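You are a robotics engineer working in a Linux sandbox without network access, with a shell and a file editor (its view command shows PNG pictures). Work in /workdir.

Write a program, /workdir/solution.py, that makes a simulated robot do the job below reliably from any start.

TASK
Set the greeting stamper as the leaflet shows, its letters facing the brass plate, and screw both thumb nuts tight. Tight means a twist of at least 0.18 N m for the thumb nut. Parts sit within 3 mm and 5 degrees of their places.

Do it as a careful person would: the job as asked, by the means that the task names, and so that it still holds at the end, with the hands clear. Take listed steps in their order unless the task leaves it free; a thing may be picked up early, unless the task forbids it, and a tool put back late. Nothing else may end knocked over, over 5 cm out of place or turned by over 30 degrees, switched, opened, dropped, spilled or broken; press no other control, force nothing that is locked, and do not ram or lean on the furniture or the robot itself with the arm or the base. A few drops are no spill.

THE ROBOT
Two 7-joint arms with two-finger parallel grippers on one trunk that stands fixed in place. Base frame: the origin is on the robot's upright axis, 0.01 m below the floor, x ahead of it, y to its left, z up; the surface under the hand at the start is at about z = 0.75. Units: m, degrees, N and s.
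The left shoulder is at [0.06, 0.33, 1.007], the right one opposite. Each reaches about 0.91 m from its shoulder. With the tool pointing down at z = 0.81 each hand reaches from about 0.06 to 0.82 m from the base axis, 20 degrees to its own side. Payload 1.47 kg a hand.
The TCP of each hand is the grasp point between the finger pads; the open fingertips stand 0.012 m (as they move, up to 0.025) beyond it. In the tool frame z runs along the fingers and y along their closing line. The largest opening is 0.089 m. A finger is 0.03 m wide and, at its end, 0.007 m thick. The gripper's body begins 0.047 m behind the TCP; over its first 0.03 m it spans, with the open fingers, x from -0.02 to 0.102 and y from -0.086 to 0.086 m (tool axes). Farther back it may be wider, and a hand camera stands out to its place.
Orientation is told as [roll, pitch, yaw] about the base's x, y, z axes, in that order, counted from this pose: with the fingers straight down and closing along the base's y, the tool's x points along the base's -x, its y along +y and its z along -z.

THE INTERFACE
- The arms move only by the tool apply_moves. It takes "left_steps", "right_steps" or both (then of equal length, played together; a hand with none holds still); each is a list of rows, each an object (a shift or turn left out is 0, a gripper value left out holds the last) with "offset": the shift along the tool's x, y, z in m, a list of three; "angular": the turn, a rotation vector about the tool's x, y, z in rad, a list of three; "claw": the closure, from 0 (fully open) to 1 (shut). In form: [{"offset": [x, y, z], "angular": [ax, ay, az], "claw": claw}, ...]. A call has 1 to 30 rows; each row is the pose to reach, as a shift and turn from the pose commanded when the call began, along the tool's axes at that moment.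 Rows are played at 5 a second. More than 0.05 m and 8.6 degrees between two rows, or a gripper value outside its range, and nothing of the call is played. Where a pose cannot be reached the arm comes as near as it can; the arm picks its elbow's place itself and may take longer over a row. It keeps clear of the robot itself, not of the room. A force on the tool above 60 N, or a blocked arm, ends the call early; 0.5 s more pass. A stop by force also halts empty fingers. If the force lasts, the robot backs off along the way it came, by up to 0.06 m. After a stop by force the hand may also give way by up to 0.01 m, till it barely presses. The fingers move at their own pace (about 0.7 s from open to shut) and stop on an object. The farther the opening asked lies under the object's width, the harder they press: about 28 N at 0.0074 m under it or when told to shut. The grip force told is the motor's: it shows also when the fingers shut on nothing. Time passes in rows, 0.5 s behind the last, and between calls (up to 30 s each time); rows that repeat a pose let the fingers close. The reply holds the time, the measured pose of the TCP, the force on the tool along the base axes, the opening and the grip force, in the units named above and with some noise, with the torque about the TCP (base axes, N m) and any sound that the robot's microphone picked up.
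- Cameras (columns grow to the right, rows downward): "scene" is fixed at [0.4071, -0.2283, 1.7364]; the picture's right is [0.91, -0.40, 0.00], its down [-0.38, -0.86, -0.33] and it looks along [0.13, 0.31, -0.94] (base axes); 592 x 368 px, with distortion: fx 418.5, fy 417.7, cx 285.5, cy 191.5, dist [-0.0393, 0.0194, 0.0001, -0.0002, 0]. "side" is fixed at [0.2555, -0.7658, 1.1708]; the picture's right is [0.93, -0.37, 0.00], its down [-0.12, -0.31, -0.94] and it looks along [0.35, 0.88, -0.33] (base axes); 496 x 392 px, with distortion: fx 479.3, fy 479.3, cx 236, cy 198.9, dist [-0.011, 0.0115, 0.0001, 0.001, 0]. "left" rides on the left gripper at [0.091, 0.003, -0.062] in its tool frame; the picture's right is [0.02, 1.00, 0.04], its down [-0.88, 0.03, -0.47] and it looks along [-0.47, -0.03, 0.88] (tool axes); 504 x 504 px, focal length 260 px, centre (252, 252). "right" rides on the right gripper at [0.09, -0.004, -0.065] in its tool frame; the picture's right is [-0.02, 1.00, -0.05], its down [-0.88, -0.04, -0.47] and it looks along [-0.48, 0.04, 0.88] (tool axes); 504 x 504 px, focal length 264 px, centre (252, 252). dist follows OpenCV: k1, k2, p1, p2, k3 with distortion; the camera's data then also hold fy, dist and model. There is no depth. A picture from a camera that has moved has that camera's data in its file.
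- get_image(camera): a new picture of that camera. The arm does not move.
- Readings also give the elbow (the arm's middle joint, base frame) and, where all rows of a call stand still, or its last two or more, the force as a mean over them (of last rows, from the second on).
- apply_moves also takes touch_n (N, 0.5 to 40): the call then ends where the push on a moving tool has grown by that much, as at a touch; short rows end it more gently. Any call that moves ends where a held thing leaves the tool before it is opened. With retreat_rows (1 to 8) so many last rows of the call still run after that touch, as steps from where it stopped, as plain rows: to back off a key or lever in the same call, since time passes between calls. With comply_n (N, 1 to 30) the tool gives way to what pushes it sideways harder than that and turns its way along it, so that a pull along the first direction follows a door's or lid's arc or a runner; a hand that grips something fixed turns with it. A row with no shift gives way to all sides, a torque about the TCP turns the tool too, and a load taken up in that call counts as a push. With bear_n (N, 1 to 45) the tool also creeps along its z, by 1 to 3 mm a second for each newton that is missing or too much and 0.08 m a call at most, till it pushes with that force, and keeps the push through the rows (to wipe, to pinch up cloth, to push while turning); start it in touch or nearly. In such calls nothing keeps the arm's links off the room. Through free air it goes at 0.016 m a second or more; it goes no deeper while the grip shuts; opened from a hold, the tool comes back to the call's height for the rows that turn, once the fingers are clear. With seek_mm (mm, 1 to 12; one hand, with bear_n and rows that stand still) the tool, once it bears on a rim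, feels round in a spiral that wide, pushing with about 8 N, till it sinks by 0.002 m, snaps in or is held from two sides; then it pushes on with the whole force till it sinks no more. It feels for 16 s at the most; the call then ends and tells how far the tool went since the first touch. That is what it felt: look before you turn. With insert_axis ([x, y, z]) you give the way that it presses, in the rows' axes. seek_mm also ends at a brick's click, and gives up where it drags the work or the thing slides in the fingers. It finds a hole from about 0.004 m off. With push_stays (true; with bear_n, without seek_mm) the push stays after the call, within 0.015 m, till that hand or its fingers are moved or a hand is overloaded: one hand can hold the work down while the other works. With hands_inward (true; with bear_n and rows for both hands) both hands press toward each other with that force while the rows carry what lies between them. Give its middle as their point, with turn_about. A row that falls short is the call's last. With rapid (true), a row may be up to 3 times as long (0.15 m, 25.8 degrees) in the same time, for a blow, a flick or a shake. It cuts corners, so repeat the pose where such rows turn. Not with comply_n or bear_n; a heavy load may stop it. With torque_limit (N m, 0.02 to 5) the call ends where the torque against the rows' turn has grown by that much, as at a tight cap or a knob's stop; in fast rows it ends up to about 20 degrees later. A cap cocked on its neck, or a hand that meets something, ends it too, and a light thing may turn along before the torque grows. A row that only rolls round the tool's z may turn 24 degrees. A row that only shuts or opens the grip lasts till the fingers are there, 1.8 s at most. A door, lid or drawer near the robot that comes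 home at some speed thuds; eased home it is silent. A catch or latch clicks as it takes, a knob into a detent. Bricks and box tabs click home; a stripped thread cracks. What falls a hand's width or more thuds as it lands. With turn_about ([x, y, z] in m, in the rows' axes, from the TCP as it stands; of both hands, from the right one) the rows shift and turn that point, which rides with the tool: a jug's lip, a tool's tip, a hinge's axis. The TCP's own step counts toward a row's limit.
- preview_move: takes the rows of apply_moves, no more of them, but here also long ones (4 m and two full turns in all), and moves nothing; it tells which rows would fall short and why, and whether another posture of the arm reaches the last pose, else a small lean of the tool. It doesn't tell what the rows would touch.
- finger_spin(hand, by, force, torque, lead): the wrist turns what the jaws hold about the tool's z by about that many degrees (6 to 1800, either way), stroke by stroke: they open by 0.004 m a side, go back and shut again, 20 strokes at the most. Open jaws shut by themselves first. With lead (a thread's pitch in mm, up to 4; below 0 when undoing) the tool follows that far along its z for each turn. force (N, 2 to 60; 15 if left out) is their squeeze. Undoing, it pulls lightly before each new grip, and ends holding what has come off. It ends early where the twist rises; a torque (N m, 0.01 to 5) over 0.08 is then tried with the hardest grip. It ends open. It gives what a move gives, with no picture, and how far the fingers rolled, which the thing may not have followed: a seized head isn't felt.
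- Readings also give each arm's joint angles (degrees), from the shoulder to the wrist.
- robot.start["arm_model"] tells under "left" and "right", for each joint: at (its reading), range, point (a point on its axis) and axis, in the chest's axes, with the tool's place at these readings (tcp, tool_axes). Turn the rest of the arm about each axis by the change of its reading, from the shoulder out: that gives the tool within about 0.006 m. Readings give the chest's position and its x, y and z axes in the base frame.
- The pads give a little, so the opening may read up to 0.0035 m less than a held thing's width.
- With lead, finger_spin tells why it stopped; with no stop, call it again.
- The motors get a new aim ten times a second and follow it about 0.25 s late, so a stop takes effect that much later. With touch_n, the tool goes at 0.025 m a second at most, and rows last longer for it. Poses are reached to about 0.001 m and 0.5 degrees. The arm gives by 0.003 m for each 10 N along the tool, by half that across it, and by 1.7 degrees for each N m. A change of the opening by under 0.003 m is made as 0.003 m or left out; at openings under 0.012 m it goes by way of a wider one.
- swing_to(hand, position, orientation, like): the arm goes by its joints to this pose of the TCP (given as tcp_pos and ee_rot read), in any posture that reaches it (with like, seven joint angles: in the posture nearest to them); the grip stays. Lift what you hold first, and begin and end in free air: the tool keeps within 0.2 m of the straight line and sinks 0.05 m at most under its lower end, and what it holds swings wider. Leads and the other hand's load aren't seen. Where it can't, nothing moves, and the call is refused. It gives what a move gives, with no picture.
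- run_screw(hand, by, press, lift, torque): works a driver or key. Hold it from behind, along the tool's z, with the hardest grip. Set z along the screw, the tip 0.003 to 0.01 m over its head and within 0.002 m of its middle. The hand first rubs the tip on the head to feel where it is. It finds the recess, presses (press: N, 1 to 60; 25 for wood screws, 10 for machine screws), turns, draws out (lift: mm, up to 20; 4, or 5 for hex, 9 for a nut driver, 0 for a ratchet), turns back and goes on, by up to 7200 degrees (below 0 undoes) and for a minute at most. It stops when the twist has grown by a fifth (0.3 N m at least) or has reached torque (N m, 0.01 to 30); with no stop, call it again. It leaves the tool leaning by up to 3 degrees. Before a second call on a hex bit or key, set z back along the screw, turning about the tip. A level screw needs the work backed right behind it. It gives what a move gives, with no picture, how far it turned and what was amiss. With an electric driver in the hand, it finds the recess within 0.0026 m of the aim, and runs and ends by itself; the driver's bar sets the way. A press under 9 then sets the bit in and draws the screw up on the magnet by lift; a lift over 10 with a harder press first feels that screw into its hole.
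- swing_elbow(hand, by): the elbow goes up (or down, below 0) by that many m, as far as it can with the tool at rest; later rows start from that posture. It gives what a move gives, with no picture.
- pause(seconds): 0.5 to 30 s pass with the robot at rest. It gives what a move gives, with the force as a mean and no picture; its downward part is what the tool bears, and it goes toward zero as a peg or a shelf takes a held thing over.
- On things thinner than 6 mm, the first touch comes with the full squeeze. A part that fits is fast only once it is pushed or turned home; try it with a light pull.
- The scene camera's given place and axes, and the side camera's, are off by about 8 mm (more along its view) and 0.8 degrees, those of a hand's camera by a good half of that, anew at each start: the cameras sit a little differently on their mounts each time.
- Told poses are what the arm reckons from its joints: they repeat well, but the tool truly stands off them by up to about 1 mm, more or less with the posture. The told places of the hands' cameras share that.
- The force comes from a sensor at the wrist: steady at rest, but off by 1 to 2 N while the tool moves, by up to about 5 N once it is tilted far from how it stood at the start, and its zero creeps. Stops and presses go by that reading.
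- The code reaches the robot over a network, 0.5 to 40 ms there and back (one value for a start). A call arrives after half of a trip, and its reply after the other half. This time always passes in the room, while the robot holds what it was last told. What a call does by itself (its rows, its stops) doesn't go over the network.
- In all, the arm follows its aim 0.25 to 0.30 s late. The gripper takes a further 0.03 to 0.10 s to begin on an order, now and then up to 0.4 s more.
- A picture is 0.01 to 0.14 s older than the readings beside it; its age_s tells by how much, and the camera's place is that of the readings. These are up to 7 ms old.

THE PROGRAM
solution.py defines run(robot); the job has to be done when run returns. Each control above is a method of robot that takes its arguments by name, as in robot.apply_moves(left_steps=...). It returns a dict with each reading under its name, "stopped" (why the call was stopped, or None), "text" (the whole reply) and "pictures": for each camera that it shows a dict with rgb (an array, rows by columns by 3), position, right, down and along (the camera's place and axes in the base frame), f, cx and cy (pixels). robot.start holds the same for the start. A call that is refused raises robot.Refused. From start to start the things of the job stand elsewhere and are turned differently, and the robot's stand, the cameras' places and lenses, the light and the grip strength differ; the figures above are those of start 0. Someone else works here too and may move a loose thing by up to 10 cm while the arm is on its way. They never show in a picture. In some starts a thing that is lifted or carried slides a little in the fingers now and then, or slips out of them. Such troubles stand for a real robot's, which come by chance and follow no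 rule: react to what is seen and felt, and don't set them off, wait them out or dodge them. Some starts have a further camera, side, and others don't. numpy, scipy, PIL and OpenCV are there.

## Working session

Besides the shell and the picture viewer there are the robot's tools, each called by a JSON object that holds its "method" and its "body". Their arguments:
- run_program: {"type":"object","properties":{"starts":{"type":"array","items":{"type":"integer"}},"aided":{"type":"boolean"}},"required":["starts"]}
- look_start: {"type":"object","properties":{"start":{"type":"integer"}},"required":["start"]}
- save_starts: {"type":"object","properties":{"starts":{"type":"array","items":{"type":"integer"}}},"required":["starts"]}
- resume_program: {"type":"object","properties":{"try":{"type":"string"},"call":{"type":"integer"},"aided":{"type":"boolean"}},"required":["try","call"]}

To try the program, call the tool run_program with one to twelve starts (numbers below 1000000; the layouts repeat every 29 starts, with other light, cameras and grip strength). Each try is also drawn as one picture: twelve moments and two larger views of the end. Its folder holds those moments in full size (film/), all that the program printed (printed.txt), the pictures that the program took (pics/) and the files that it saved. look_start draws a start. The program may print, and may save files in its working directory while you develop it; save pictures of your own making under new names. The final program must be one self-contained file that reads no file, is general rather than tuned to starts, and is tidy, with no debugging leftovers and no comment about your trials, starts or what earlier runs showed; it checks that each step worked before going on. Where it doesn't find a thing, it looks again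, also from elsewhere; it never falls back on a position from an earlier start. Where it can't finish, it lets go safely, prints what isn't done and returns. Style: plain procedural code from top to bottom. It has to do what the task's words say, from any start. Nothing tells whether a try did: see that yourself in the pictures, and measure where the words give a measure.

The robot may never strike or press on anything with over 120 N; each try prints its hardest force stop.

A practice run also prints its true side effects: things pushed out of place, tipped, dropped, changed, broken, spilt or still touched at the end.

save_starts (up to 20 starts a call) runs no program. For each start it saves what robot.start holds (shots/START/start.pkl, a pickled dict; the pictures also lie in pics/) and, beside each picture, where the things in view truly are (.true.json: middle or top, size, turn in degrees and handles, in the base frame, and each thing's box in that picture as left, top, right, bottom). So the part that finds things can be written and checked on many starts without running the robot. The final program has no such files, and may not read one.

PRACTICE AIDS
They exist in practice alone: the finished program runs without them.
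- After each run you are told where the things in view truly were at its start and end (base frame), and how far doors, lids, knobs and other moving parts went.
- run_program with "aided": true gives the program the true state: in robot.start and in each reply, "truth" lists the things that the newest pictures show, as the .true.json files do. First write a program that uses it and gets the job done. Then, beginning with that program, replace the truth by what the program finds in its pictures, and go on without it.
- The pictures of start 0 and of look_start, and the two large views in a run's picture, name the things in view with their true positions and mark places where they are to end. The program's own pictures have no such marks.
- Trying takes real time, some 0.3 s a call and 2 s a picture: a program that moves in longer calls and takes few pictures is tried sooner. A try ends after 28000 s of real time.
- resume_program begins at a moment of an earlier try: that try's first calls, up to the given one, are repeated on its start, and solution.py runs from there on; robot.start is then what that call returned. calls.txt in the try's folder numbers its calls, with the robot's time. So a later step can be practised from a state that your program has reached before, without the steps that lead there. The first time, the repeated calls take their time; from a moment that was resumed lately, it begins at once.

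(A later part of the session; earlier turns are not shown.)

```bash
cd /workdir && sed -n 1,330p src/p4.py
```

```text
# ---------------------------------------------------------------- finding things

# Hue range, least saturation and least brightness, in a picture balanced so that the board is grey 100.
PAINTS = {"red": (-22, 9, 0.42, 35), "orange": (11, 29, 0.56, 70), "green": (85, 165, 0.2, 20),
          "blue": (200, 243, 0.3, 25), "purple": (248, 305, 0.25, 25)}
BLOCKS = [colour + " block" for colour in PAINTS]
NUTS = ["first nut", "second nut"]
PLAN_STEP = 2.0
PLAN = np.stack(np.meshgrid(np.arange(240, 1000, PLAN_STEP), np.arange(-680, 680, PLAN_STEP)), -1)


def hue_saturation_value(image, grey):
    hue, saturation, value = cv2.split(cv2.cvtColor((image * 100 / grey).astype(np.float32), cv2.COLOR_RGB2HSV))
    return (hue + 40) % 360 - 40, saturation, value


def paint_mask(image, grey, colour):
    hue, saturation, value = hue_saturation_value(image, grey)
    low, high, least_saturation, least_value = PAINTS[colour]
    return ((hue > low) & (hue < high) & (saturation > least_saturation) & (value > least_value)).astype(np.uint8)


def likeness(image, grey, name):
    """For each pixel, how much it looks like the part's head and like its body; about 0.35 is neutral."""
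    hue, saturation, value = hue_saturation_value(image, grey)
    if name in BLOCKS:
        head = paint_mask(image, grey, name.split()[0])
        body = 0.35 - head
    elif name in NUTS:
        head = body = np.clip(1.6 - np.abs(hue - 41) / 9, 0, 1) * np.clip((saturation - 0.35) / 0.35, 0, 1.2)
    else:
        body = np.clip((saturation - 0.1) / 0.2, 0, 1) * (np.abs(hue - 22) < 25)
        head = body * np.clip((value - 70) / 55, 0, 1)
    return np.dstack([head, body]).astype(np.float32)


def resample(job, view, points):
    """The colours that a view shows at a grid of points, and where it shows them."""
    coarse = points[::3, ::3]
    seen = in_sight(job, view, coarse.reshape(-1, 3), margin=3).reshape(coarse.shape[:2]).astype(np.uint8)
    seen = cv2.resize(seen, points.shape[1::-1], interpolation=cv2.INTER_NEAREST) > 0
    return lookup(view["image"], project(job, view, points)), seen


def plan_view(job, view, height):
    """The view redrawn as seen from straight above, for things this high above the board."""
    return resample(job, view, np.dstack([PLAN, np.full(PLAN.shape[:2], job["board_top"] + height)]))


def grey_of(job, view):
    """The colour that the grey board has in this view."""
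    if "grey" not in view:
        colours, seen = plan_view(job, view, 0)
        if "board" in job:
            seen &= board_margin(job, PLAN) > 12
        colours = colours[seen]
        if len(colours) > 1500:
            warmth = colours[:, 0] / (colours[:, 2] + 1)
            colours = colours[warmth <= np.percentile(warmth, 85 if "board" in job else 25)]
            job["grey"][view["hand"]] = np.median(colours, 0)
        view["grey"] = job["grey"][view["hand"]]
    return view["grey"]


def board_margin(job, places):
    """How far places lie inside the board's edge; below zero outside it."""
    pose, half = job["board"]
    return (half - np.abs((places[..., :2] - pose[:2, 3]) @ pose[:2, :2])).min(-1)


def before_leaflet(job, places):
    if "leaflet" not in job:
        return board_margin(job, places) > 0
    sheet = job["leaflet"]
    return (places[..., :2] - sheet[:2, 3]) @ sheet[:2, 1] < 0


def find_board(job, views):
    """The grey board, as a pose with x along it and y towards the leaflet, and its half sizes."""
    votes = np.zeros(PLAN.shape[:2])
    for view in views:
        colours, seen = plan_view(job, view, 0)
        _, saturation, value = hue_saturation_value(cv2.blur(colours, (3, 3)), grey_of(job, view))
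        votes += seen * np.where((saturation < 0.15) & (value > 50) & (value < 150), 1, -1)
    mask = cv2.morphologyEx((votes > 0).astype(np.uint8), cv2.MORPH_OPEN, np.ones((9, 9)))
    outlines = cv2.findContours(mask, cv2.RETR_EXTERNAL, cv2.CHAIN_APPROX_NONE)[0]
    if not outlines:
        return False
    middle, size, angle = cv2.minAreaRect(max(outlines, key=cv2.contourArea))
    yaw = wrap(angle + 90 * (size[0] > size[1]), 180) - 90
    half = np.array([max(size), min(size)]) * PLAN_STEP / 2
    if not (300 < half[0] < 460 and 115 < half[1] < 185):
        return False
    job["board"] = shift(*PLAN[0, 0] + np.array(middle) * PLAN_STEP) @ turn(z=yaw), half
    for view in views:
        del view["grey"]
    return True


def find_leaflet(job, views):
    """The sheet that leans back behind the board: origin at the middle of its foot, y up the page."""
    def sheet(stack):
        return job["board"][0] @ shift(0, job["board"][1][1] + 25, job["board_top"] - 4) @ nudge(stack) @ turn(55)

    rim = np.vstack([line((-210, 0, 0), (210, 0, 0), 20, 0.03), line((210, 0, 0), (210, 315, 0), 16, 0.03),
                     line((-210, 315, 0), (-210, 0, 0), 16, 0.03)])
    inward = np.cross(UP, rim[:, 3:])
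    values, contrast = np.zeros(6), 0
    for ranges, step, band in (((48, 120, 10), 6, 7), ((8, 8, 2), 1.5, 3)):
        trials = values + trial_grid((ranges[1], ranges[0], 0, 0, 0, ranges[2]), [step] * 5 + [step / 4])
        poses, scores, count = sheet(trials), np.zeros(len(trials)), 1
        for view in views:
            seen = in_sight(job, view, apply(sheet(values), rim[:, :3]), margin=8)
            if seen.any():
                whiteness = cv2.blur((view["image"] / grey_of(job, view)).min(2), (3, 3))
                in_camera = inv(camera_of(job, view)) @ poses
                inner, outer = (lookup(whiteness, trace(view, np.c_[rim[:, :3] + inward * side, inward][seen],
                                                        in_camera)[0]) for side in (band, -band))
                scores += np.clip(inner - outer, -0.8, 0.8).sum(1)
                count += seen.sum()
        values, contrast = trials[np.argmax(scores)], scores.max() / count
    if contrast > 0.2:
        job["leaflet"] = sheet(values)
    return contrast > 0.2


def update_furniture(job):
    top = job["board_top"]
    job["furniture"] = [box((200, 1300), (-900, 900), (0, top - 6))]
    if "board" in job:
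        pose, half = job["board"]
        job["furniture"].append((pose @ shift(z=top - 50), np.r_[half + 5, 50], False))
    if "leaflet" in job:
        job["furniture"].append((job["leaflet"] @ shift(0, 158, -36), np.array([215, 163, 40]), False))


def template_matches(feature, seen, draw, size, yaws, count):
    """The best places of a drawn shape in a plan view, as (score, place, yaw)."""
    grid = np.stack(np.meshgrid(*[np.arange(-size, size + 0.1, PLAN_STEP)] * 2), -1)
    feature = np.where(seen, feature, 0).astype(np.float32)
    scores = []
    for yaw in yaws:
        inside, around = draw(*np.abs(grid @ turn(z=yaw)[:2, :2]).transpose(2, 0, 1))
        around &= ~inside
        kernel = (inside / inside.sum() - around / around.sum()).astype(np.float32)
        unseen = cv2.filter2D((~seen).astype(np.float32), -1, np.abs(kernel))
        scores.append(cv2.filter2D(feature, -1, kernel) - 0.5 * unseen)
    best, best_yaw, matches = np.max(scores, 0), np.argmax(scores, 0), []
    for _ in range(count):
        cell = np.unravel_index(np.argmax(best), best.shape)
        matches.append((best[cell], PLAN[cell], yaws[best_yaw[cell]]))
        best[norm(PLAN - PLAN[cell], axis=2) < 25] = -1
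    return matches


def paint_blobs(job, view, colour):
    """The convex outlines of the patches of a block's paint."""
    mask = paint_mask(view["image"], grey_of(job, view), colour)
    mask = cv2.morphologyEx(cv2.medianBlur(mask, 3), cv2.MORPH_CLOSE, np.ones((5, 5)))
    hulls = [cv2.convexHull(outline) for outline in cv2.findContours(mask, cv2.RETR_EXTERNAL, cv2.CHAIN_APPROX_SIMPLE)[0]]
    return [hull[:, 0].astype(np.float32) for hull in hulls if cv2.contourArea(hull) > 30]


def blob_middle(hull):
    moments = cv2.moments(hull)
    return np.array([moments["m10"], moments["m01"]]) / moments["m00"]


def block_sightings(job, view, name):
    """Patches of the block's paint that have a block's size, as (score, place of the head, outline)."""
    sightings, camera = [], camera_of(job, view)
    for hull in paint_blobs(job, view, name.split()[0]):
        place = on_plane(job, view, blob_middle(hull), job["board_top"] + 18)
        ray = apply(inv(camera), place)
        area = cv2.contourArea(hull) * (ray[2] / view["focal"]) ** 2 * unit(ray)[2] / job["scale"] ** 2
        roundness = 4 * np.pi * cv2.contourArea(hull) / cv2.arcLength(hull, True) ** 2
        if 150 < area < 1500 and roundness > 0.55 and before_leaflet(job, place) and place[0] > PLAN[0, 0, 0]:
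            sightings.append((roundness - 0.4 * abs(np.log(area / 720)), place, hull))
    return sightings


def sightings_of(job, view, name):
    """Where this view seems to show the part, as (score, rough pose)."""
    kind, scale, top = kind_of(name), job["scale"], job["board_top"]
    if kind == "block":
        return [(score, shift(*place[:2], top)) for score, place, _ in block_sightings(job, view, name)]
    colours, seen = plan_view(job, view, 11)
    alike = likeness(colours, grey_of(job, view), name)[..., 1]
    seen &= before_leaflet(job, PLAN)
    if kind == "nut":
        matches = template_matches(alike, seen, lambda x, y: (np.hypot(x, y) < 13 * scale, np.hypot(x, y) < 21),
                                   22, [0], 4)
    else:
        margin = board_margin(job, PLAN)
        beside_board = seen & (np.abs(margin + 40) < 25)
        if beside_board.any():
            table = np.median(colours[beside_board], 0)
            alike *= (margin > 12) | (norm(colours - table, axis=2) > 0.25 * norm(table))
        half_width = 23 if kind == "frame" else 14

        def draw(x, y):
            x, y = x / scale, y / scale
            return ((x < 94) & (y < half_width) & ((kind == "cover") | (x > 58) | (y > 9)),
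                    (x < 104) & (y < half_width + 10))

        matches = template_matches(alike, seen, draw, 116, np.arange(0, 180, 5), 2)
    return [(score, shift(*place, top) @ turn(z=yaw)) for score, place, yaw in matches if score > 0.12]


def likely_poses(job, views, name):
    """Rough poses of a part from several views, the best supported first, leaving out other parts' places."""
    sightings = sorted((found for view in views for found in sightings_of(job, view, name)), key=lambda s: -s[0])
    rivals = {"nut": NUTS + ["orange block"], "cover": ["frame"]}.get(kind_of(name), [])
    taken = [job["parts"][other][:2, 3] for other in rivals if other != name and other in job["parts"]]
    groups = []
    for score, pose in sightings:
        near = [group for group in groups if apart(group[1], pose)[0] < 25]
        if near:
            near[0][0] += 0.3 * score ** 2
        elif all(norm(pose[:2, 3] - place) > (45 if name == "cover" else 18) for place in taken):
            groups.append([score, pose])
    return [pose for _, pose in sorted(groups, key=lambda group: -group[0])]


def look_from(job, hand, pose):
    """Go there and take a view. Returns a list of that view, empty if the way was blocked."""
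    return [take_view(job, hand)] if travel(job, hand, pose) else []


def survey(job, hand):
    """Look over one side of the table from high up."""
    stations = ((500, 260, 40, -8), (640, 300, 35, 8), (640, 90, 32, 20), (500, 60, 32, -5))
    return [view for x, y, roll, lean in stations for view in
            look_from(job, hand, upright_tool(job, hand, (x, y * SIDE[hand], job["board_top"] + 250), roll, lean))]


def viewpoints(job, point, height, hands=SIDE):
    """A hand, and its free poses at this height over a point, by wrist roll. It leans if the point is far."""
    hands = sorted(hands, key=lambda hand: norm(point - job["shoulder"][hand]))
    for hand, (extra, lean) in itertools.product(hands, itertools.product((0, 30, 60), (0, 10, 20, 30, 40))):
        points, solids = laden_points(job, hand), other_solids(job, held_by(job, hand)) + job["furniture"]
        poses = {roll: upright_tool(job, hand, point, roll, lean) @ shift(z=-height - extra)
                 for roll in range(40, 321, 20)}
        poses = {roll: pose for roll, pose in poses.items()
                 if reachable(job, hand, pose) and clearance(apply(pose, points), solids) > 14}
        if len(poses) > 7:
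            return hand, poses
    return hands[0], {}


def views_around(job, point, height, hands=SIDE):
    """Yield the growing list of close views of a point, from up to three sides."""
    hand, poses = viewpoints(job, point, height, hands)
    rolls = (60, 180, 300) if job["reply"][hand + "_joint angles"][6] < 0 else (300, 180, 60)
    views = []
    for wanted in rolls if poses else ():
        views += look_from(job, hand, poses[min(poses, key=lambda roll: abs(roll - wanted))])
        if views:
            yield views


def view_facing(job, point, direction, height, hands=SIDE):
    """A list of one view of a point, with the camera standing off in this direction."""
    hand, poses = viewpoints(job, point, height, hands)
    return look_from(job, hand, max(poses.values(), key=lambda pose: pose[:3, 0] @ direction)) if poses else []


def block_faces():
    """Patches on the faces of a block's head, as (does it bear a letter, outward normal, points)."""
    u, v = trial_grid((1, 1), (0.125, 0.125)).T
    one, height = np.ones(len(u)), HEAD_MIDDLE + 4.5 * v
    return ([(True, (0, 0, 1), np.c_[8 * u, 10.5 * v, BLOCK_TOP * one])]
            + [(side < 0, (0, side, 0), np.c_[8 * u, side * 14 * one, height]) for side in (-1, 1)]
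            + [(False, (side, 0, 0), np.c_[side * 11 * one, 10 * u, height]) for side in (-1, 1)])


@functools.cache
def skin_of(kind):
    """Evenly spread points on a part's head and body, their outward normals and which of the two they lie on."""
    rows = []
    for piece, normal in itertools.product((0, 1), np.r_[np.eye(3), -np.eye(3)]):
        pose, half, rounded = SHAPES[kind]["solids"][piece]
        points = trial_grid((half - 2.5) * (normal == 0), np.maximum(half / 5, 6.3)) + normal * half
        normals = 0 * points + normal
        if rounded:
            points[:, :2] = unit(points[:, :2]) * np.abs(points[:, :2]).max(1, keepdims=True)
            normals[:, :2] = unit(points[:, :2]) * (normal[2] == 0)
        rows.append(np.c_[apply(pose, points), normals, np.full(len(points), piece)])
    rows = np.vstack(rows)
    if kind == "block":
        rows = rows[rows[:, 2] > 3]  # Below this is the rubber, red on all blocks.
    return rows[:, :3], rows[:, 3:6], rows[:, 6].astype(int)


def pose_scores(job, view, name, poses, blur):
    """How well each of a stack of poses puts the part's edges on edges and its faces on their colours."""
    shape, (points, normals, pieces) = SHAPES[kind_of(name)], skin_of(kind_of(name))
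    in_camera = inv(camera_of(job, view)) @ poses @ np.diag([job["scale"]] * 3 + [1])
    eyes, edges = inv(in_camera)[:, None, :3, 3], shape["edges"][::2]
    image, alike = (cv2.GaussianBlur(layer, (0, 0), blur)
                    for layer in (view["image"], likeness(view["image"], grey_of(job, view), name)))
    clarity = edge_clarity(image, *trace(view, edges, in_camera), 1.5 * blur) - 0.15
    gain = lookup(alike, trace(view, np.c_[points, normals], in_camera)[0])[:, np.arange(len(points)), pieces] - 0.35
    area = np.maximum(unit(eyes[:, 0]) @ normals.T, 0) * ~hidden(eyes, points, shape["solids"][:2], -0.3)
    return (clarity * ~hidden(eyes, edges[:, :3], shape["solids"][:2], -0.3)).sum(1) + (gain * area).sum(1)


def head_place(job, views, name, around, reach):
    """Where within this reach the views show a spot like the part's head, other parts aside, and how clearly."""
    grid = trial_grid((reach, reach, 40), (reach / 20, reach / 20, 5)) + [*around[:2], job["board_top"] + 38]
    votes = np.zeros(len(grid))
    for view in views:
        alike = likeness(view["image"], grey_of(job, view), name)[..., 0]
        size = (12 if name in BLOCKS else 8.5) * view["focal"] / norm(camera_of(job, view)[:3, 3] - around)
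        spots = cv2.GaussianBlur(alike, (0, 0), size) - cv2.GaussianBlur(alike, (0, 0), 2 * size)
        votes += lookup(spots, project(job, view, grid)[None])[0] * in_sight(job, view, grid) / len(views)
    for other, pose in job["parts"].items():
        if other not in (name, "frame"):
            votes[norm(grid - middle_of(job, other, pose), axis=1) < 18] = 0
    return grid[np.argmax(votes)], votes.max()


def search_poses(job, views, name, middle, upright):
    """Likely poses of a part whose head is about at this middle, by rounds of trials round the best so far.

    With `upright`, only poses on its foot or on its head are tried.
    """
    to_foot, chance = shift(*-middle_of(job, name, np.eye(4))), np.random.default_rng(0)
    outline = surface_points(solids_of(job, name, to_foot), 30)
    if upright:
```

```bash
cd /workdir && sed -n 330,580p src/p4.py; cat ed.py; cat off.py
```

```text
    if upright:
        heads = np.array([shift(*middle[:2], height) @ turn(z=yaw) @ face for face in (np.eye(4), DOWN)
                          for height in (middle[2], job["board_top"] - apply(face, outline)[:, 2].min())
                          for yaw in range(0, 180, 5)])[:, None]
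    else:
        turns = Rotation.random(20000, chance).as_rotvec(degrees=True)
        heads = shift(*middle) @ nudge(np.c_[0 * turns, turns])
        heights = heads[:, 2, :3] @ outline.T + middle[2] - job["board_top"]
        heads = heads[np.argsort(np.maximum(-heights.min(1), 9) + np.maximum(heights.max(1), 95))[:3000], None]
    freedom = np.r_[1, 1, 1, np.array([3, 1, 1] if name == "cover" else [3, 3, 3]) * (UP if upright else 1)]
    for kept, spread, blur in ((120, 3, 3), (60, 2, 3), (30, 1.4, 2), (16, 1, 1.5), (12, 0.6, 1.2), (8, 0, 1)):
        scores = sum(pose_scores(job, view, name, heads.reshape(-1, 4, 4) @ to_foot, blur) for view in views)
        scores = scores.reshape(heads.shape[:2])
        best = np.argsort(-scores.max(1))[:kept // 2 if upright else kept]
        changes = chance.normal(0, spread, (len(best), 1440 // kept, 6)) * freedom
        changes[:, 0] = 0
        heads = heads[best, scores[best].argmax(1), None] @ nudge(changes)
    return heads[:, 0] @ to_foot


def lettering_misfit(job, views, name, pose):
    """How badly the block's lettered and plain faces and their paint agree with the views if it has this pose."""
    misfit, (low, high, _, _) = 0.0, PAINTS[name.split()[0]]
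    for view, (lettered, normal, points) in itertools.product(views, block_faces()):
        eye, places = apply(inv(pose), camera_of(job, view)[:3, 3]) / job["scale"], apply(pose, points * job["scale"])
        seen = in_sight(job, view, places, other_solids(job, name))
        seen &= ~hidden(eye, points, SHAPES["block"]["solids"], -0.2)
        weight = (unit(eye - points.mean(0)) @ normal - 0.12) * seen.mean()
        if weight > 0.05:
            colours = lookup(view["image"], project(job, view, places[seen])[None])
            dark, pale = np.percentile((colours / grey_of(job, view)).min(2), (15, 88)) + 0.05
            hue, saturation, _ = hue_saturation_value(colours, grey_of(job, view))
            strange = np.mean((saturation > 0.3) & ((hue < low - 4) | (hue > high + 4)))
            misfit += weight * (abs(lettered - np.clip(2 * (pale / dark - 1.25), 0, 1)) + 2 * strange)
    return misfit


def ground_gap(job, name, pose):
    """How far the part stands above the board or the table; below zero if it reaches into them."""
    return clearance(surface_points(solids_of(job, name, pose), 9), job["furniture"])


def sinking_misfit(job, name, pose):
    return 0.03 * max(-3 - ground_gap(job, name, pose), 0)


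def hole_misfit(job, views, pose):
    """How far from dark the nut's hole looks against the face round it, if it has this pose."""
    ratios = [0.5]
    for view, (height, side) in itertools.product(views, ((0.5, -1), (12.5, 1))):
        if side * unit(camera_of(job, view)[:3, 3] - pose[:3, 3]) @ pose[:3, 2] > 0.3:
            rings = np.array([circle(0, radius, height, 16)[:, :3] for radius in (1.8, 5)]) * job["scale"]
            hole, face = lookup(view["image"], project(job, view, apply(pose, rings)))[..., 0].mean(1) + 1
            ratios.append(min(hole / face, 1))
    return np.mean(ratios)


def fit_either_way(job, views, name, pose):
    """Refine a pose and tell which way round the part is, as (merit, certainty, pose).

    A block's outline is the same from behind, and a nut's nearly the same upside down.
    """
    def refined(start):
        return fit_part(job, views, name, start, [0] * 6, (2, 2, 2, 6, 6, 6), shift(*middle_of(job, name, start)))

    pose, quality = refined(pose)
    if name in BLOCKS:
        misfits = [lettering_misfit(job, views, name, pose @ turn(z=yaw)) for yaw in (0, 180)]
        return quality - 0.2 * min(misfits) / len(views), np.ptp(misfits), pose @ turn(z=180 * np.argmin(misfits))
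    if name in NUTS:
        fits = [(pose, quality), refined(pose @ shift(z=17.5 * job["scale"]) @ DOWN)]
        merits = [quality + 0.3 * (0.6 - hole_misfit(job, views, pose)) for pose, quality in fits]
        return max(merits), 0.05 + 2 * np.ptp(merits), fits[np.argmax(merits)][0]
    return quality, 1.0, pose


def fit_any_pose(job, views, name, middle):
    """The part's pose; None if the views leave it in doubt. One that doesn't stand upright takes three views."""
    fits, all_round = [], len(views) > 2
    for upright in (True, False)[:1 + all_round]:
        fits += [fit_either_way(job, views, name, pose) for pose in search_poses(job, views, name, middle, upright)]
        merit, certainty, pose = max(fits, key=lambda fit: fit[0] - sinking_misfit(job, name, fit[2]))
        merit -= sinking_misfit(job, name, pose)
        if merit > 0.7:
            break
    if (merit < 0.5 or certainty < 0.1) if all_round else (merit < 0.7 or certainty < 0.2):
        return None
    flat = resting_flat(job, name, pose)
    return flat if apart(flat, pose)[1] < (1.5 if name == "cover" else 5) else pose


def fit_standing(job, views, name, rough):
    """Fit a part that stands level on the board or on the table beside it. Returns the pose and its quality."""
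    margin, yaw_range = board_margin(job, rough[:3, 3]), 0 if name in NUTS else 4
    floors = job["board_top"] + np.array([0] * int(margin > -15) + [-6] * int(margin < 10))
    poses = [shift(*rough[:2, 3], floor) @ turn(z=bearing(rough[:3, 0])) for floor in floors]
    return max((fit_part(job, views, name, pose, (10, 10, 0, 0, 0, yaw_range), (9, 9, 1, 0, 0, yaw_range))
                for pose in poses), key=lambda fit: fit[1])


def middle_of(job, name, pose):
    """The middle of the piece of a part that is gripped."""
    height = {"block": HEAD_MIDDLE, "nut": 8.5, "cover": 45, "frame": 9}[kind_of(name)]
    return apply(pose, (0, 0, height * job["scale"]))


def resting_flat(job, name, pose):
    """The pose turned about its middle until its most nearly upright axis is upright."""
    axis = pose[:3, np.argmax(np.abs(pose[2, :3]))]
    middle = middle_of(job, name, pose)
    return shift(*middle) @ turn(*-lean_of(axis * np.sign(axis[2]))) @ shift(*-middle) @ pose


def examine(job, name, rough):
    """Look closely at where a part seems to be. If it is there, note its exact pose and return True."""
    known, middle = dict(job["parts"]), middle_of(job, name, rough)
    put(job, name, rough)
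    for views in views_around(job, middle, {"frame": 110, "cover": 75}.get(name, 55)):
        standing, quality = (None, 0) if name in BLOCKS else fit_standing(job, views, name, rough)
        head, clarity = (None, 0) if name == "frame" or quality > 0.7 else head_place(job, views, name, middle, 44)
        if quality < 0.3 and clarity < 0.08:
            break
        if len(views) < 2:
            continue
        pose = fit_any_pose(job, views, name, head) if clarity >= 0.08 else None
        if pose is not None or quality > (0.55 if len(views) > 2 else 0.7):
            put(job, name, standing if pose is None else pose)
            job["examined"].add(name)
            return True
    job["parts"] = known
    return False


def note_loose_parts(job, views):
    """Bring the rough places of all parts that are not yet fitted up to date."""
    for name in BLOCKS + ["cover"] + NUTS:
        if name not in job["fitted"]:
            poses = likely_poses(job, views, name)[:1]
            if poses and (name not in job["parts"] or apart(poses[0], job["parts"][name])[0] > 30):
                job["parts"][name] = poses[0]
                job["examined"].discard(name)


def locate(job, name):
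    """Find a loose part exactly: where it was last seen, else round about there, else anywhere on the table."""
    if name in job["parts"]:
        if examine(job, name, job["parts"][name]):
            return True
        around = np.r_[job["parts"][name][:2, 3], job["board_top"]]
        for views in views_around(job, around, 190):
            if len(views) == 1:
                roughs = likely_poses(job, views, name)[:1]
            else:
                roughs = [shift(*head_place(job, views, name, around, 140)[0] - middle_of(job, name, np.eye(4)))]
            if any(examine(job, name, rough) for rough in roughs):
                return True
    for _ in range(2):
        views = survey(job, "left") + survey(job, "right")
        if any(examine(job, name, rough) for rough in likely_poses(job, views, name)[:4]):
            return True
    return False


def plate_score(job, views, pose):
    """How much more the middle of the frame's -y side looks like brass than its ends do."""
    x, z = np.meshgrid(np.arange(-80, 81.0, 2), np.arange(5, 12.0))
    points = apply(pose, np.dstack([x, 0 * x - 23.5, z]) * job["scale"])
    view = max(views, key=lambda v: -unit(camera_of(job, v)[:3, 3] - pose[:3, 3]) @ pose[:3, 1])
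    seen = in_sight(job, view, points.reshape(-1, 3), other_solids(job, "frame")).reshape(x.shape)
    colours = lookup(view["image"], project(job, view, points)) / grey_of(job, view)
    yellowness = (colours[..., 1] - colours[..., 2]) / (colours[..., 1] + 0.05)
    middle, ends = yellowness[seen & (np.abs(x) < 24)], yellowness[seen & (np.abs(x) > 38)]
    return np.median(middle) - np.median(ends) if min(len(middle), len(ends)) > 20 else 0.0


def calibrate_on_frame(job, hand, views, pose):
    """Fit the frame's pose, the parts' scale and the camera's seat together. Returns the pose, or None."""
    fingers, seat = job["finger_sights"][hand], job["camera"][hand]
    sights = [(view, visible_edges(job, view, "frame", pose)) for view in views]
    sights = [(view, samples) for view, samples in sights if len(samples) > 120]

    def place(stack):
        from_tool = inv(nudge(stack[:, :6]) @ seat)
        frame = shift(*pose[:3, 3]) @ nudge(stack[:, 6:12]) @ moved_to(pose, np.zeros(3))
        frame[:, :3, :3] *= job["scale"] * (1 + stack[:, 12, None, None] / 100)
        return [from_tool @ inv(view["tool"]) @ frame for view, _ in sights] + [from_tool] * len(fingers)

    spread = np.array([0.2, 0.2, 0.2, 0.2, 0.6, 0.2, 5, 5, 9, 0.1, 0.1, 3, 5])
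    values, quality = fit_edges(sights + fingers, place, np.zeros(13), spread, (3, 3, 2, 2, 1.5))
    if quality < 0.6 or len(sights) < 3:
        return None
    job["camera"][hand] = nudge(values[:6]) @ seat
    job["scale"] *= 1 + values[12] / 100
    return shift(*pose[:3, 3] + values[6:9]) @ turn(z=values[11]) @ moved_to(pose, np.zeros(3))


def size_up_frame(job, views, rough):
    """Find the frame's height and scale, both still unknown, from distant views. Returns pose, scale, quality."""
    sights = [(view, visible_edges(job, view, "frame", rough)) for view in views]
    sights = [(view, samples) for view, samples in sights if len(samples) > 120]
    if len(sights) < 2:
        return rough, 1.0, 0.0
    cameras = [inv(camera_of(job, view)) @ rough for view, _ in sights]

    def place(stack):
        frame = nudge(stack[:, :6])
        frame[:, :3, :3] *= 1 + stack[:, 6, None, None] / 100
        return [camera @ frame for camera in cameras]

    trials = trial_grid((15, 12, 21, 0, 0, 4, 8), (3, 3, 3, 1, 1, 2, 4))
    values = search_edges([(view, samples[::3]) for view, samples in sights], place, trials)
    values, quality = fit_edges(sights, place, values, np.array([20, 20, 20, 0, 0, 5, 10]), (3, 2, 2, 1.5))
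    return rough @ nudge(values[:6]), 1 + values[6] / 100, quality


def read_leaflet(job, view):
    """The blocks' names from left to right as steps 2 to 4 draw them, or None if that is not plain to see.

    Each step draws its new blocks in full colour, in one row, and those already set pale.
    """
    x, y = np.meshgrid(np.arange(-100, 200.0), np.arange(175, 245.0))
    colours, seen = resample(job, view, apply(job["leaflet"], np.dstack([x, y, 0 * x])))
    hue, saturation, _ = hue_saturation_value(colours, np.percentile(colours.reshape(-1, 3), 75, axis=0))
    found = []
    for colour, (low, high, least_saturation, _) in PAINTS.items():
        ink = cv2.blur(((hue > low) & (hue < high) & seen) * saturation ** 3, (20, 24))
        peak = ink >= 0.9 * ink.max()
        if ink.max() < 0.15 * least_saturation ** 3:
            return None
        found.append((x[peak].mean(), y[peak].mean(), np.ptp(x[peak]), colour + " block"))
    across, heights, widths, order = zip(*sorted(found))
    return list(order) if min(np.diff(across)) > 12 and np.ptp(heights) < 15 and max(widths) < 20 else None


def leaflet_viewpoints(job):
    """Yield hands and poses that face the leaflet's upper row of pictures."""
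    solids = other_solids(job) + job["furniture"]
    row = apply(job["leaflet"], (50, 235, 0))
    hands = sorted(SIDE, key=lambda hand: norm(row - job["shoulder"][hand]))
    for distance, lean, hand in itertools.product((280, 330, 380), (30, 42), hands):
        tool = upright_tool(job, hand, row, 35, lean)
        camera = tool @ job["camera"][hand]
        tool = shift(*row - camera[:3, 3] - distance * camera[:3, 2]) @ tool
        if reachable(job, hand, tool) and clearance(apply(tool, hand_points(job, hand, FULL_OPENING)), solids) > 30:
            yield hand, tool


def sub(f,a,b,n=1):
    s=open('/workdir/src/'+f.split('.')[0]+'.py').read()
    assert s.count(a)>=1,(f,a)
    if n==1: assert s.count(a)==1,(f,a,s.count(a))
    open('/workdir/src/'+f.split('.')[0]+'.py','w').write(s.replace(a,b))
def fn(f,name,text):
    """replace a whole top-level function"""
    import re
    s=open('/workdir/src/'+f.split('.')[0]+'.py').read()
    a=s.index('\ndef '+name+'(')+1
    m=re.search(r'\n\n\n(?=\S|$)',s[a:]);b=a+m.end()
    open('/workdir/src/'+f.split('.')[0]+'.py','w').write(s[:a]+(text.strip('\n')+'\n\n\n' if text else '')+s[b:])
"""offline helpers: job,views = load('runs/008_start7')"""
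exec(''.join(open(f'/workdir/src/p{i}.py').read() for i in (1,2,3,4,5,'5b',6)))
exec(open('/workdir/src/dev.py').read().split('def traced')[0])
import glob,os,sys
from PIL import Image
from mont import mont
def load(d,tag='end'):
    job=pickle.load(open(f'{d}/{tag}.pkl','rb'))
    V=pickle.load(open(f'{d}/end.pkl','rb'))['views']
    f=[x for x in glob.glob(d+'/pics/*.png') if not os.path.basename(x).startswith('000')]
    f=sorted(f,key=lambda x:int(os.path.basename(x).split('_')[0]))
    import json
    pos=[np.array(json.load(open(x[:-4]+'.json'))['position'])*1000 for x in f];g=[];k=0
    for v in V:
        c=(v['tool']@job['told_camera'][v['hand']])[:3,3]
        while norm(pos[k]-c)>0.15: k+=1
        g.append(f[k]);k+=1
    f=g
    class L:
        def __getitem__(s,n):
            v=V[n-1]
            if 'image' not in v: v['rgb']=np.array(Image.open(f[n-1]).convert('RGB'));v['image']=cv2.GaussianBlur(v['rgb'].astype('f4'),(0,0),0.7);v['file']=f[n-1]
            return v
        def __len__(s): return len(V)
    return job,L()
def overlay(job,view,items,centre=None,half=60,zoom=3):
    """items: (name,pose)"""
    c=project(job,view,np.array([middle_of(job,*items[0]) if centre is None else centre]))[0]
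    M=np.array([[zoom,0,zoom*(half-c[0])],[0,zoom,zoom*(half-c[1])]],float)
    im=cv2.warpAffine(view['rgb'][...,::-1].copy(),M,(int(2*half*zoom),)*2,flags=cv2.INTER_CUBIC)
    for (n,p),col in zip(items,[(0,255,0),(255,0,255),(0,255,255),(255,255,0)]):
        e=visible_edges(job,view,n,p)
        if len(e):
            for q in project(job,view,apply(p,e[:,:3]*job['scale']))@M[:,:2].T+M[:,2]: cv2.circle(im,tuple(int(round(x*8)) for x in q),6,col,-1,cv2.LINE_AA,3)
    return im

import re
def P(s,k=0):
    g=re.findall(r'<(\S+) (\S+) (\S+) ([v^])(\S+),(\S+) y(\S+)>',s)[k]
    p=shift(*map(float,g[:3]))@turn(float(g[4]),float(g[5]))@turn(z=float(g[6]))
    return p@DOWN if g[3]=='v' else p
```

```bash
cd /workdir && ls runs | tail -30; cat lg.sh; cat slips.py; for r in runs/029_start1 runs/029_start15 runs/023_start27 runs/023_start22 runs/023_start12; do echo $r; grep -E "check_hold| pick |insert" $r/printed.txt | grep -v "^.*frame" | cut -c1-150 | head -40; done 2>&1 | head -150
```

```text
009_start7
010_start7
011_start7
012_start7
013_start7
014_start7
015_start7
016_start7
017_start7
018_start7
019_start7
020_start7
021_start7
022_start0
022_start12
022_start26
022_start3
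023_start1
023_start12
023_start15
023_start22
023_start26
023_start27
024_start12
025_start12
026_start26
027_start15
028_start15
029_start1
029_start15
#!/bin/bash
# lg.sh run_start [from to] : condensed log
awk -v a=${2:-0} -v b=${3:-99999} '{t=$1+0; if (t>0) T=t; if (T>=a && T<=b) print}' /workdir/runs/$1/printed.txt | sed -e 's/  */ /g' -e 's/\^-\?0.0,-\?0.0 //g' -e 's/stopped in row \([0-9]*\) ([a-z]* hand): the torque grew.*/torque@\1/' | cut -c1-${W:-170}
import glob,re,sys
for f in sorted(glob.glob('runs/0*/printed.txt')):
    if f.split('/')[1]<sys.argv[1]: continue
    out=[];h0=None
    for l in open(f):
        m=re.search(r'pick (\w+) (.*?) -> True +\(.*?<(\S+) (\S+) (\S+) (.)(\S+),(\S+) y',l)
        if 'CHECKPOINT nuts' in l: break
        if m and m[2]!='frame': out.append(m[2][:3]+('%s%.0f'%(m[6],abs(float(m[8]))) if abs(float(m[8]))>1 else ''));h0=[float(m[k]) for k in (3,5,8)];t0=float(l.split()[0])
        m=re.search(r'row (\d+) .*left the tool',l)
        if m: out[-1]+='!!r'+m[1]
        m=re.search(r'check_hold +-> True +<(\S+) (\S+) (\S+) .(\S+),(\S+) y',l)
        if m:
            h=[float(m[k]) for k in (1,3,5)]
            if max(abs(h[0]-h0[0]),abs(h[1]-h0[1]),abs(h[2]-h0[2])/2)>1.6: out[-1]+='(%.0f,%.0f,%.0fd)'%tuple(a-b for a,b in zip(h,h0))
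            h0=h
    if out: print(f.split('/')[1],' '.join(out))
runs/029_start1
 264  pick right red block -> True  (red block <-0.2 -0.1 42.8 v-0.0,0.0 y0.0>) w28.8
 270   check_hold  -> True  <-0.6 -0.2 42.8 v-0.0,0.0 y-0.0> w28.8
 274   check_hold  -> True  <-0.7 -0.1 42.8 v-0.0,0.0 y-0.0> w28.8
 279  insert right -> True  
 308  pick left purple block -> True  (purple block <6.8 -0.2 43.0 v-0.0,0.0 y0.0>) w28.8
 317   check_hold  -> True  <6.8 -0.1 43.0 v-0.0,0.0 y0.0> w28.8
 321   check_hold  -> True  <8.5 -0.1 42.1 v-0.0,2.0 y0.0> w28.8
 328   check_hold  -> True  <8.5 -0.1 42.1 v-0.0,2.0 y0.1> w28.8
 335   check_hold  -> True  <8.5 -0.1 42.1 v-0.0,2.0 y0.1> w28.8
 340  insert left -> True  
 372  pick left green block -> True  (green block <7.1 -0.1 42.2 v-0.0,0.0 y0.0>) w28.8
 379   check_hold  -> True  <7.3 -0.1 42.2 v-0.0,0.0 y0.0> w28.8
 383   check_hold  -> True  <7.3 -0.0 42.2 v-0.0,0.0 y0.0> w28.8
 390   check_hold  -> True  <7.2 -0.0 42.2 v-0.0,-0.0 y0.1> w28.8
 398   check_hold  -> True  <7.9 -0.0 42.4 v-0.0,2.0 y0.1> w28.8
 404  insert left -> True  
 437  pick right orange block -> True  (orange block <6.8 0.1 42.5 v-0.0,0.0 y0.0>) w28.8
 444   check_hold  -> True  <6.4 0.1 42.4 v-0.0,-0.0 y0.0> w28.8
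 447   check_hold  -> True  <6.5 0.1 42.4 v-0.0,-0.0 y0.0> w28.8
 455   check_hold  -> True  <6.5 0.1 42.4 v-0.0,-0.0 y0.0> w28.8
 462   check_hold  -> True  <6.3 0.1 42.2 v-0.0,-1.2 y0.0> w28.8
 470   check_hold  -> True  <6.3 0.0 42.2 v-0.0,-1.2 y-0.0> w28.8
 476  insert right -> True  
 498  pick right blue block -> True  (blue block <6.9 -0.1 42.6 v-0.0,0.0 y0.0>) w28.8
 504   check_hold  -> True  <6.3 -0.0 42.6 v-0.0,0.0 y0.0> w28.8
 508   check_hold  -> True  <6.3 -0.0 42.6 v-0.0,0.0 y0.0> w28.8
 516   check_hold  -> True  <6.3 0.0 42.6 v-0.0,0.0 y0.0> w28.8
 523   check_hold  -> True  <6.4 0.0 42.5 v-0.0,0.1 y0.0> w28.8
 530   check_hold  -> True  <6.4 0.1 42.5 v-0.0,0.1 y0.0> w28.8
 537   check_hold  -> True  <6.3 0.1 42.5 v-0.0,0.1 y0.0> w28.8
 544   check_hold  -> True  <6.4 0.1 42.5 v-0.0,0.2 y0.0> w28.8
 549  insert right -> False  
 586  pick right blue block -> True  (blue block <7.0 0.1 42.8 v-0.0,0.0 y0.0>) w28.8
 591   check_hold  -> True  <6.3 0.1 42.8 v-0.0,-0.1 y-0.0> w28.8
 594   check_hold  -> True  <6.3 0.0 42.7 v-0.0,-0.1 y-0.0> w28.8
 602   check_hold  -> True  <6.2 0.0 42.7 v-0.0,-0.1 y-0.1> w28.8
 610   check_hold  -> True  <6.2 0.0 42.7 v-0.0,-0.1 y-0.1> w28.8
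 618   check_hold  -> True  <6.2 0.0 42.7 v-0.0,-0.2 y-0.1> w28.8
 626   check_hold  -> True  <6.2 0.0 42.7 v-0.0,-0.2 y-0.1> w28.8
 634   check_hold  -> True  <6.2 0.0 42.7 v-0.1,-0.2 y-0.1> w28.8
runs/029_start15
 245  pick right red block -> True  (red block <21.1 -0.1 19.9 ^-0.0,-90.0 y-180.0>) w26.8
 246  insert right -> False  
 298  pick right red block -> True  (red block <5.6 0.2 34.7 v-0.0,45.0 y180.0>) w26.8
 299  insert right -> False  
 359  pick right red block -> True  (red block <0.0 -0.0 38.2 v-0.0,30.0 y180.0>) w26.8
 360  insert right -> False  
 425  pick right red block -> True  (red block <-0.1 0.1 40.6 v-0.0,0.0 y0.0>) w26.8
 428   check_hold  -> False  <-0.1 0.1 40.6 v-0.0,0.0 y0.0> w14.8
 428  insert right -> False  
 522  pick right red block -> True  (red block <0.6 -0.1 40.8 v-0.0,0.0 y180.0>) w26.8
 529   check_hold  -> True  <-5.6 -0.1 44.4 v0.0,-5.2 y180.0> w26.8
 533   check_hold  -> True  <3.2 -0.1 44.7 v0.0,8.3 y180.0> w26.8
 538  insert right -> True  
 572  pick right orange block -> True  (orange block <6.7 -0.1 40.6 v-0.0,0.0 y0.0>) w26.8
 577   check_hold  -> False  <6.7 -0.1 40.6 v-0.0,0.0 y0.0> w14.8
 577  insert right -> False  
 641  pick right orange block -> True  (orange block <7.1 -0.0 32.9 v-0.0,52.5 y0.0>) w26.8
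 642  insert right -> False  
 698  pick right orange block -> True  (orange block <0.6 -0.1 39.3 v-0.0,30.0 y0.0>) w26.8
 699  insert right -> False  
 743  pick right orange block -> True  (orange block <6.8 0.0 41.3 v-0.0,0.0 y0.0>) w26.8
 749   check_hold  -> True  <6.8 0.0 41.3 v-0.0,0.0 y0.0> w26.8
 753   check_hold  -> True  <5.6 0.0 42.4 v-0.0,0.7 y0.0> w26.8
 760   check_hold  -> True  <7.8 0.0 41.9 v-0.0,8.5 y0.0> w26.8
 760  insert right -> False  
 796  pick right orange block -> True  (orange block <-6.8 -0.1 41.3 v-0.0,0.0 y180.0>) w26.8
 802   check_hold  -> True  <-7.0 -0.0 41.3 v-0.0,-0.0 y180.0> w26.8
 805   check_hold  -> True  <-6.9 -0.0 41.3 v-0.0,0.0 y180.0> w26.8
 810  insert right -> True  
 843  pick left green block -> True  (green block <-6.7 0.1 42.2 v-0.0,0.0 y180.0>) w26.8
 846   check_hold  -> False  <-6.7 0.1 42.2 v-0.0,0.0 y180.0> w14.8
 846  insert left -> False  
 886  pick left green block -> True  (green block <-20.8 -0.1 22.4 ^-0.0,97.5 y-180.0>) w26.8
 887  insert left -> False  
 945  pick right green block -> True  (green block <3.2 -0.0 36.9 v-0.0,37.5 y0.0>) w26.8
 946  insert right -> False  
 993  pick right green block -> True  (green block <0.7 0.2 39.0 v-0.0,30.0 y180.0>) w26.8
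 994  insert right -> False  
runs/023_start27
 287  pick left red block -> True  (red block <-0.4 0.1 40.7 v-0.0,0.0 y180.0>) w26.4
 293   check_hold  -> True  <-0.2 0.1 40.8 v0.0,0.0 y180.0> w26.4
 297   check_hold  -> True  <-0.1 0.0 40.8 v0.0,0.0 y180.0> w26.4
 304   check_hold  -> True  <-0.1 0.0 40.8 v0.1,0.1 y179.9> w26.4
 312   check_hold  -> True  <-0.1 -0.0 40.8 v0.1,0.1 y179.9> w26.4
 320   check_hold  -> True  <-0.1 -0.0 40.8 v0.1,0.1 y179.9> w26.4
 327   check_hold  -> True  <-0.1 -0.0 40.8 v0.1,0.2 y179.9> w26.4
 334   check_hold  -> True  <-0.2 -0.1 40.8 v0.1,0.2 y179.9> w26.4
 339  insert left -> False  
 375  pick left red block -> True  (red block <-0.1 -0.1 41.3 v-0.0,0.0 y0.0>) w26.4
 380   check_hold  -> True  <0.1 -0.1 41.3 v0.0,-0.0 y-0.0> w26.4
 384   check_hold  -> True  <0.2 -0.1 41.3 v0.0,0.0 y-0.0> w26.4
 390  insert left -> True  
 418  pick left blue block -> True  (blue block <7.3 -0.1 40.0 v-0.0,0.0 y0.0>) w26.4
 425   check_hold  -> True  <7.5 -0.1 40.0 v-0.0,0.0 y0.0> w26.4
 430   check_hold  -> True  <7.8 -0.1 40.0 v-0.0,-0.0 y0.0> w26.4
 434  insert left -> True  
 463  pick left green block -> True  (green block <7.0 -0.1 41.8 v-0.0,0.0 y0.0>) w26.4
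 470   check_hold  -> True  <6.8 -0.1 41.8 v0.0,-0.0 y-0.0> w26.4
 474   check_hold  -> True  <7.0 -0.1 41.8 v0.0,-0.0 y-0.0> w26.4
 482   check_hold  -> True  <7.1 -0.1 41.8 v0.0,-0.0 y-0.0> w26.4
 489   check_hold  -> True  <7.2 -0.1 41.8 v-0.0,-0.0 y0.0> w26.4
 494  insert left -> True  
 522  pick left orange block -> True  (orange block <7.0 -0.1 40.9 v-0.0,0.0 y0.0>) w26.4
 533   check_hold  -> True  <7.4 -0.1 40.9 v-0.0,0.0 y0.0> w26.4
 537   check_hold  -> True  <7.6 -0.1 40.9 v-0.0,0.0 y0.0> w26.4
 544   check_hold  -> True  <7.6 -0.1 40.9 v-0.0,-0.0 y0.1> w26.4
 550  insert left -> True  
 582  pick left purple block -> True  (purple block <10.0 -0.1 40.6 v-0.0,0.0 y0.0>) w26.4
 586   check_hold  -> True  <10.2 -0.1 40.6 v-0.0,-0.0 y0.0> w26.4
 590   check_hold  -> True  <10.2 -0.1 40.6 v0.0,-0.0 y-0.0> w26.4
 598   check_hold  -> True  <10.3 -0.1 40.6 v0.0,-0.1 y-0.0> w26.4
 605   check_hold  -> True  <10.3 -0.1 40.6 v-0.0,-0.1 y-0.0> w26.4
 612   check_hold  -> True  <10.3 -0.1 40.6 v-0.0,-0.1 y-0.0> w26.4
 620   check_hold  -> True  <10.3 -0.1 40.6 v-0.0,-0.1 y-0.0> w26.4
 627   check_hold  -> True  <10.3 -0.1 40.6 v-0.0,-0.1 y-0.0> w26.4
 632  insert left -> False  
 672  pick left purple block -> True  (purple block <7.5 0.0 41.1 v-0.0,0.0 y0.0>) w26.4
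 682   check_hold  -> True  <7.3 -0.0 41.1 v0.0,-0.0 y-0.0> w26.4
 686   check_hold  -> True  <7.3 -0.0 41.1 v-0.0,-0.0 y0.0> w26.4
runs/023_start22
 244  pick left red block -> True  (red block <-0.1 -0.1 42.6 v-0.0,0.0 y0.0>) w29.7
 251   check_hold  -> True  <0.5 -0.1 42.6 v-0.0,0.0 y0.0> w29.7
 255   check_hold  -> True  <0.5 -0.0 42.6 v-0.1,-0.0 y0.1> w29.7
 260  insert left -> True  
 283  pick left orange block -> True  (orange block <7.2 0.0 43.6 v-0.0,0.0 y0.0>) w29.7
 290   check_hold  -> True  <6.9 0.0 43.6 v0.0,0.0 y-0.0> w29.7
 294   check_hold  -> True  <7.1 0.0 43.6 v0.0,-0.0 y-0.0> w29.7
 299  insert left -> True  
 322  pick left green block -> True  (green block <5.9 -0.1 43.1 v-0.0,0.0 y0.0>) w29.7
 329   check_hold  -> True  <6.2 -0.1 43.1 v-0.0,0.0 y0.0> w29.7
 333   check_hold  -> True  <6.4 -0.1 43.1 v-0.0,-0.0 y-0.0> w29.7
 338  insert left -> True  
 370  pick right blue block -> True  (blue block <5.1 0.0 40.6 v-0.0,30.0 y-90.0>) w23.7
 371  insert right -> False  
 430  pick left blue block -> True  (blue block <6.4 0.1 43.6 v-0.0,0.0 y0.0>) w29.7
 437   check_hold  -> True  <6.5 0.1 43.6 v-0.0,-0.0 y0.0> w29.7
 441   check_hold  -> True  <6.8 0.1 43.6 v-0.0,-0.0 y0.0> w29.7
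 447  insert left -> True  
 472  pick left purple block -> True  (purple block <10.2 -0.1 43.3 v-0.0,7.5 y0.0>) w29.9
 481   check_hold  -> True  <9.7 -0.1 43.3 v0.0,7.5 y-0.0> w29.9
 485   check_hold  -> True  <9.7 -0.1 43.3 v0.0,7.5 y-0.0> w29.9
 491  insert left -> True  
 513  pick left cover -> True  (cover <-16.0 -0.1 59.0 v-0.0,-20.0 y90.0>) w31.5
 519   check_hold  -> True  <-15.6 -0.1 59.0 v-0.0,-20.0 y89.9> w31.5
 523   check_hold  -> True  <-15.5 -0.0 59.0 v-0.0,-20.0 y90.0> w31.5
 530  insert left -> True [2s] 
 560  pick right first nut -> True  (first nut <0.2 -0.1 28.2 v-0.0,0.0 y105.0>) w27.1
 561  insert right -> False  
```

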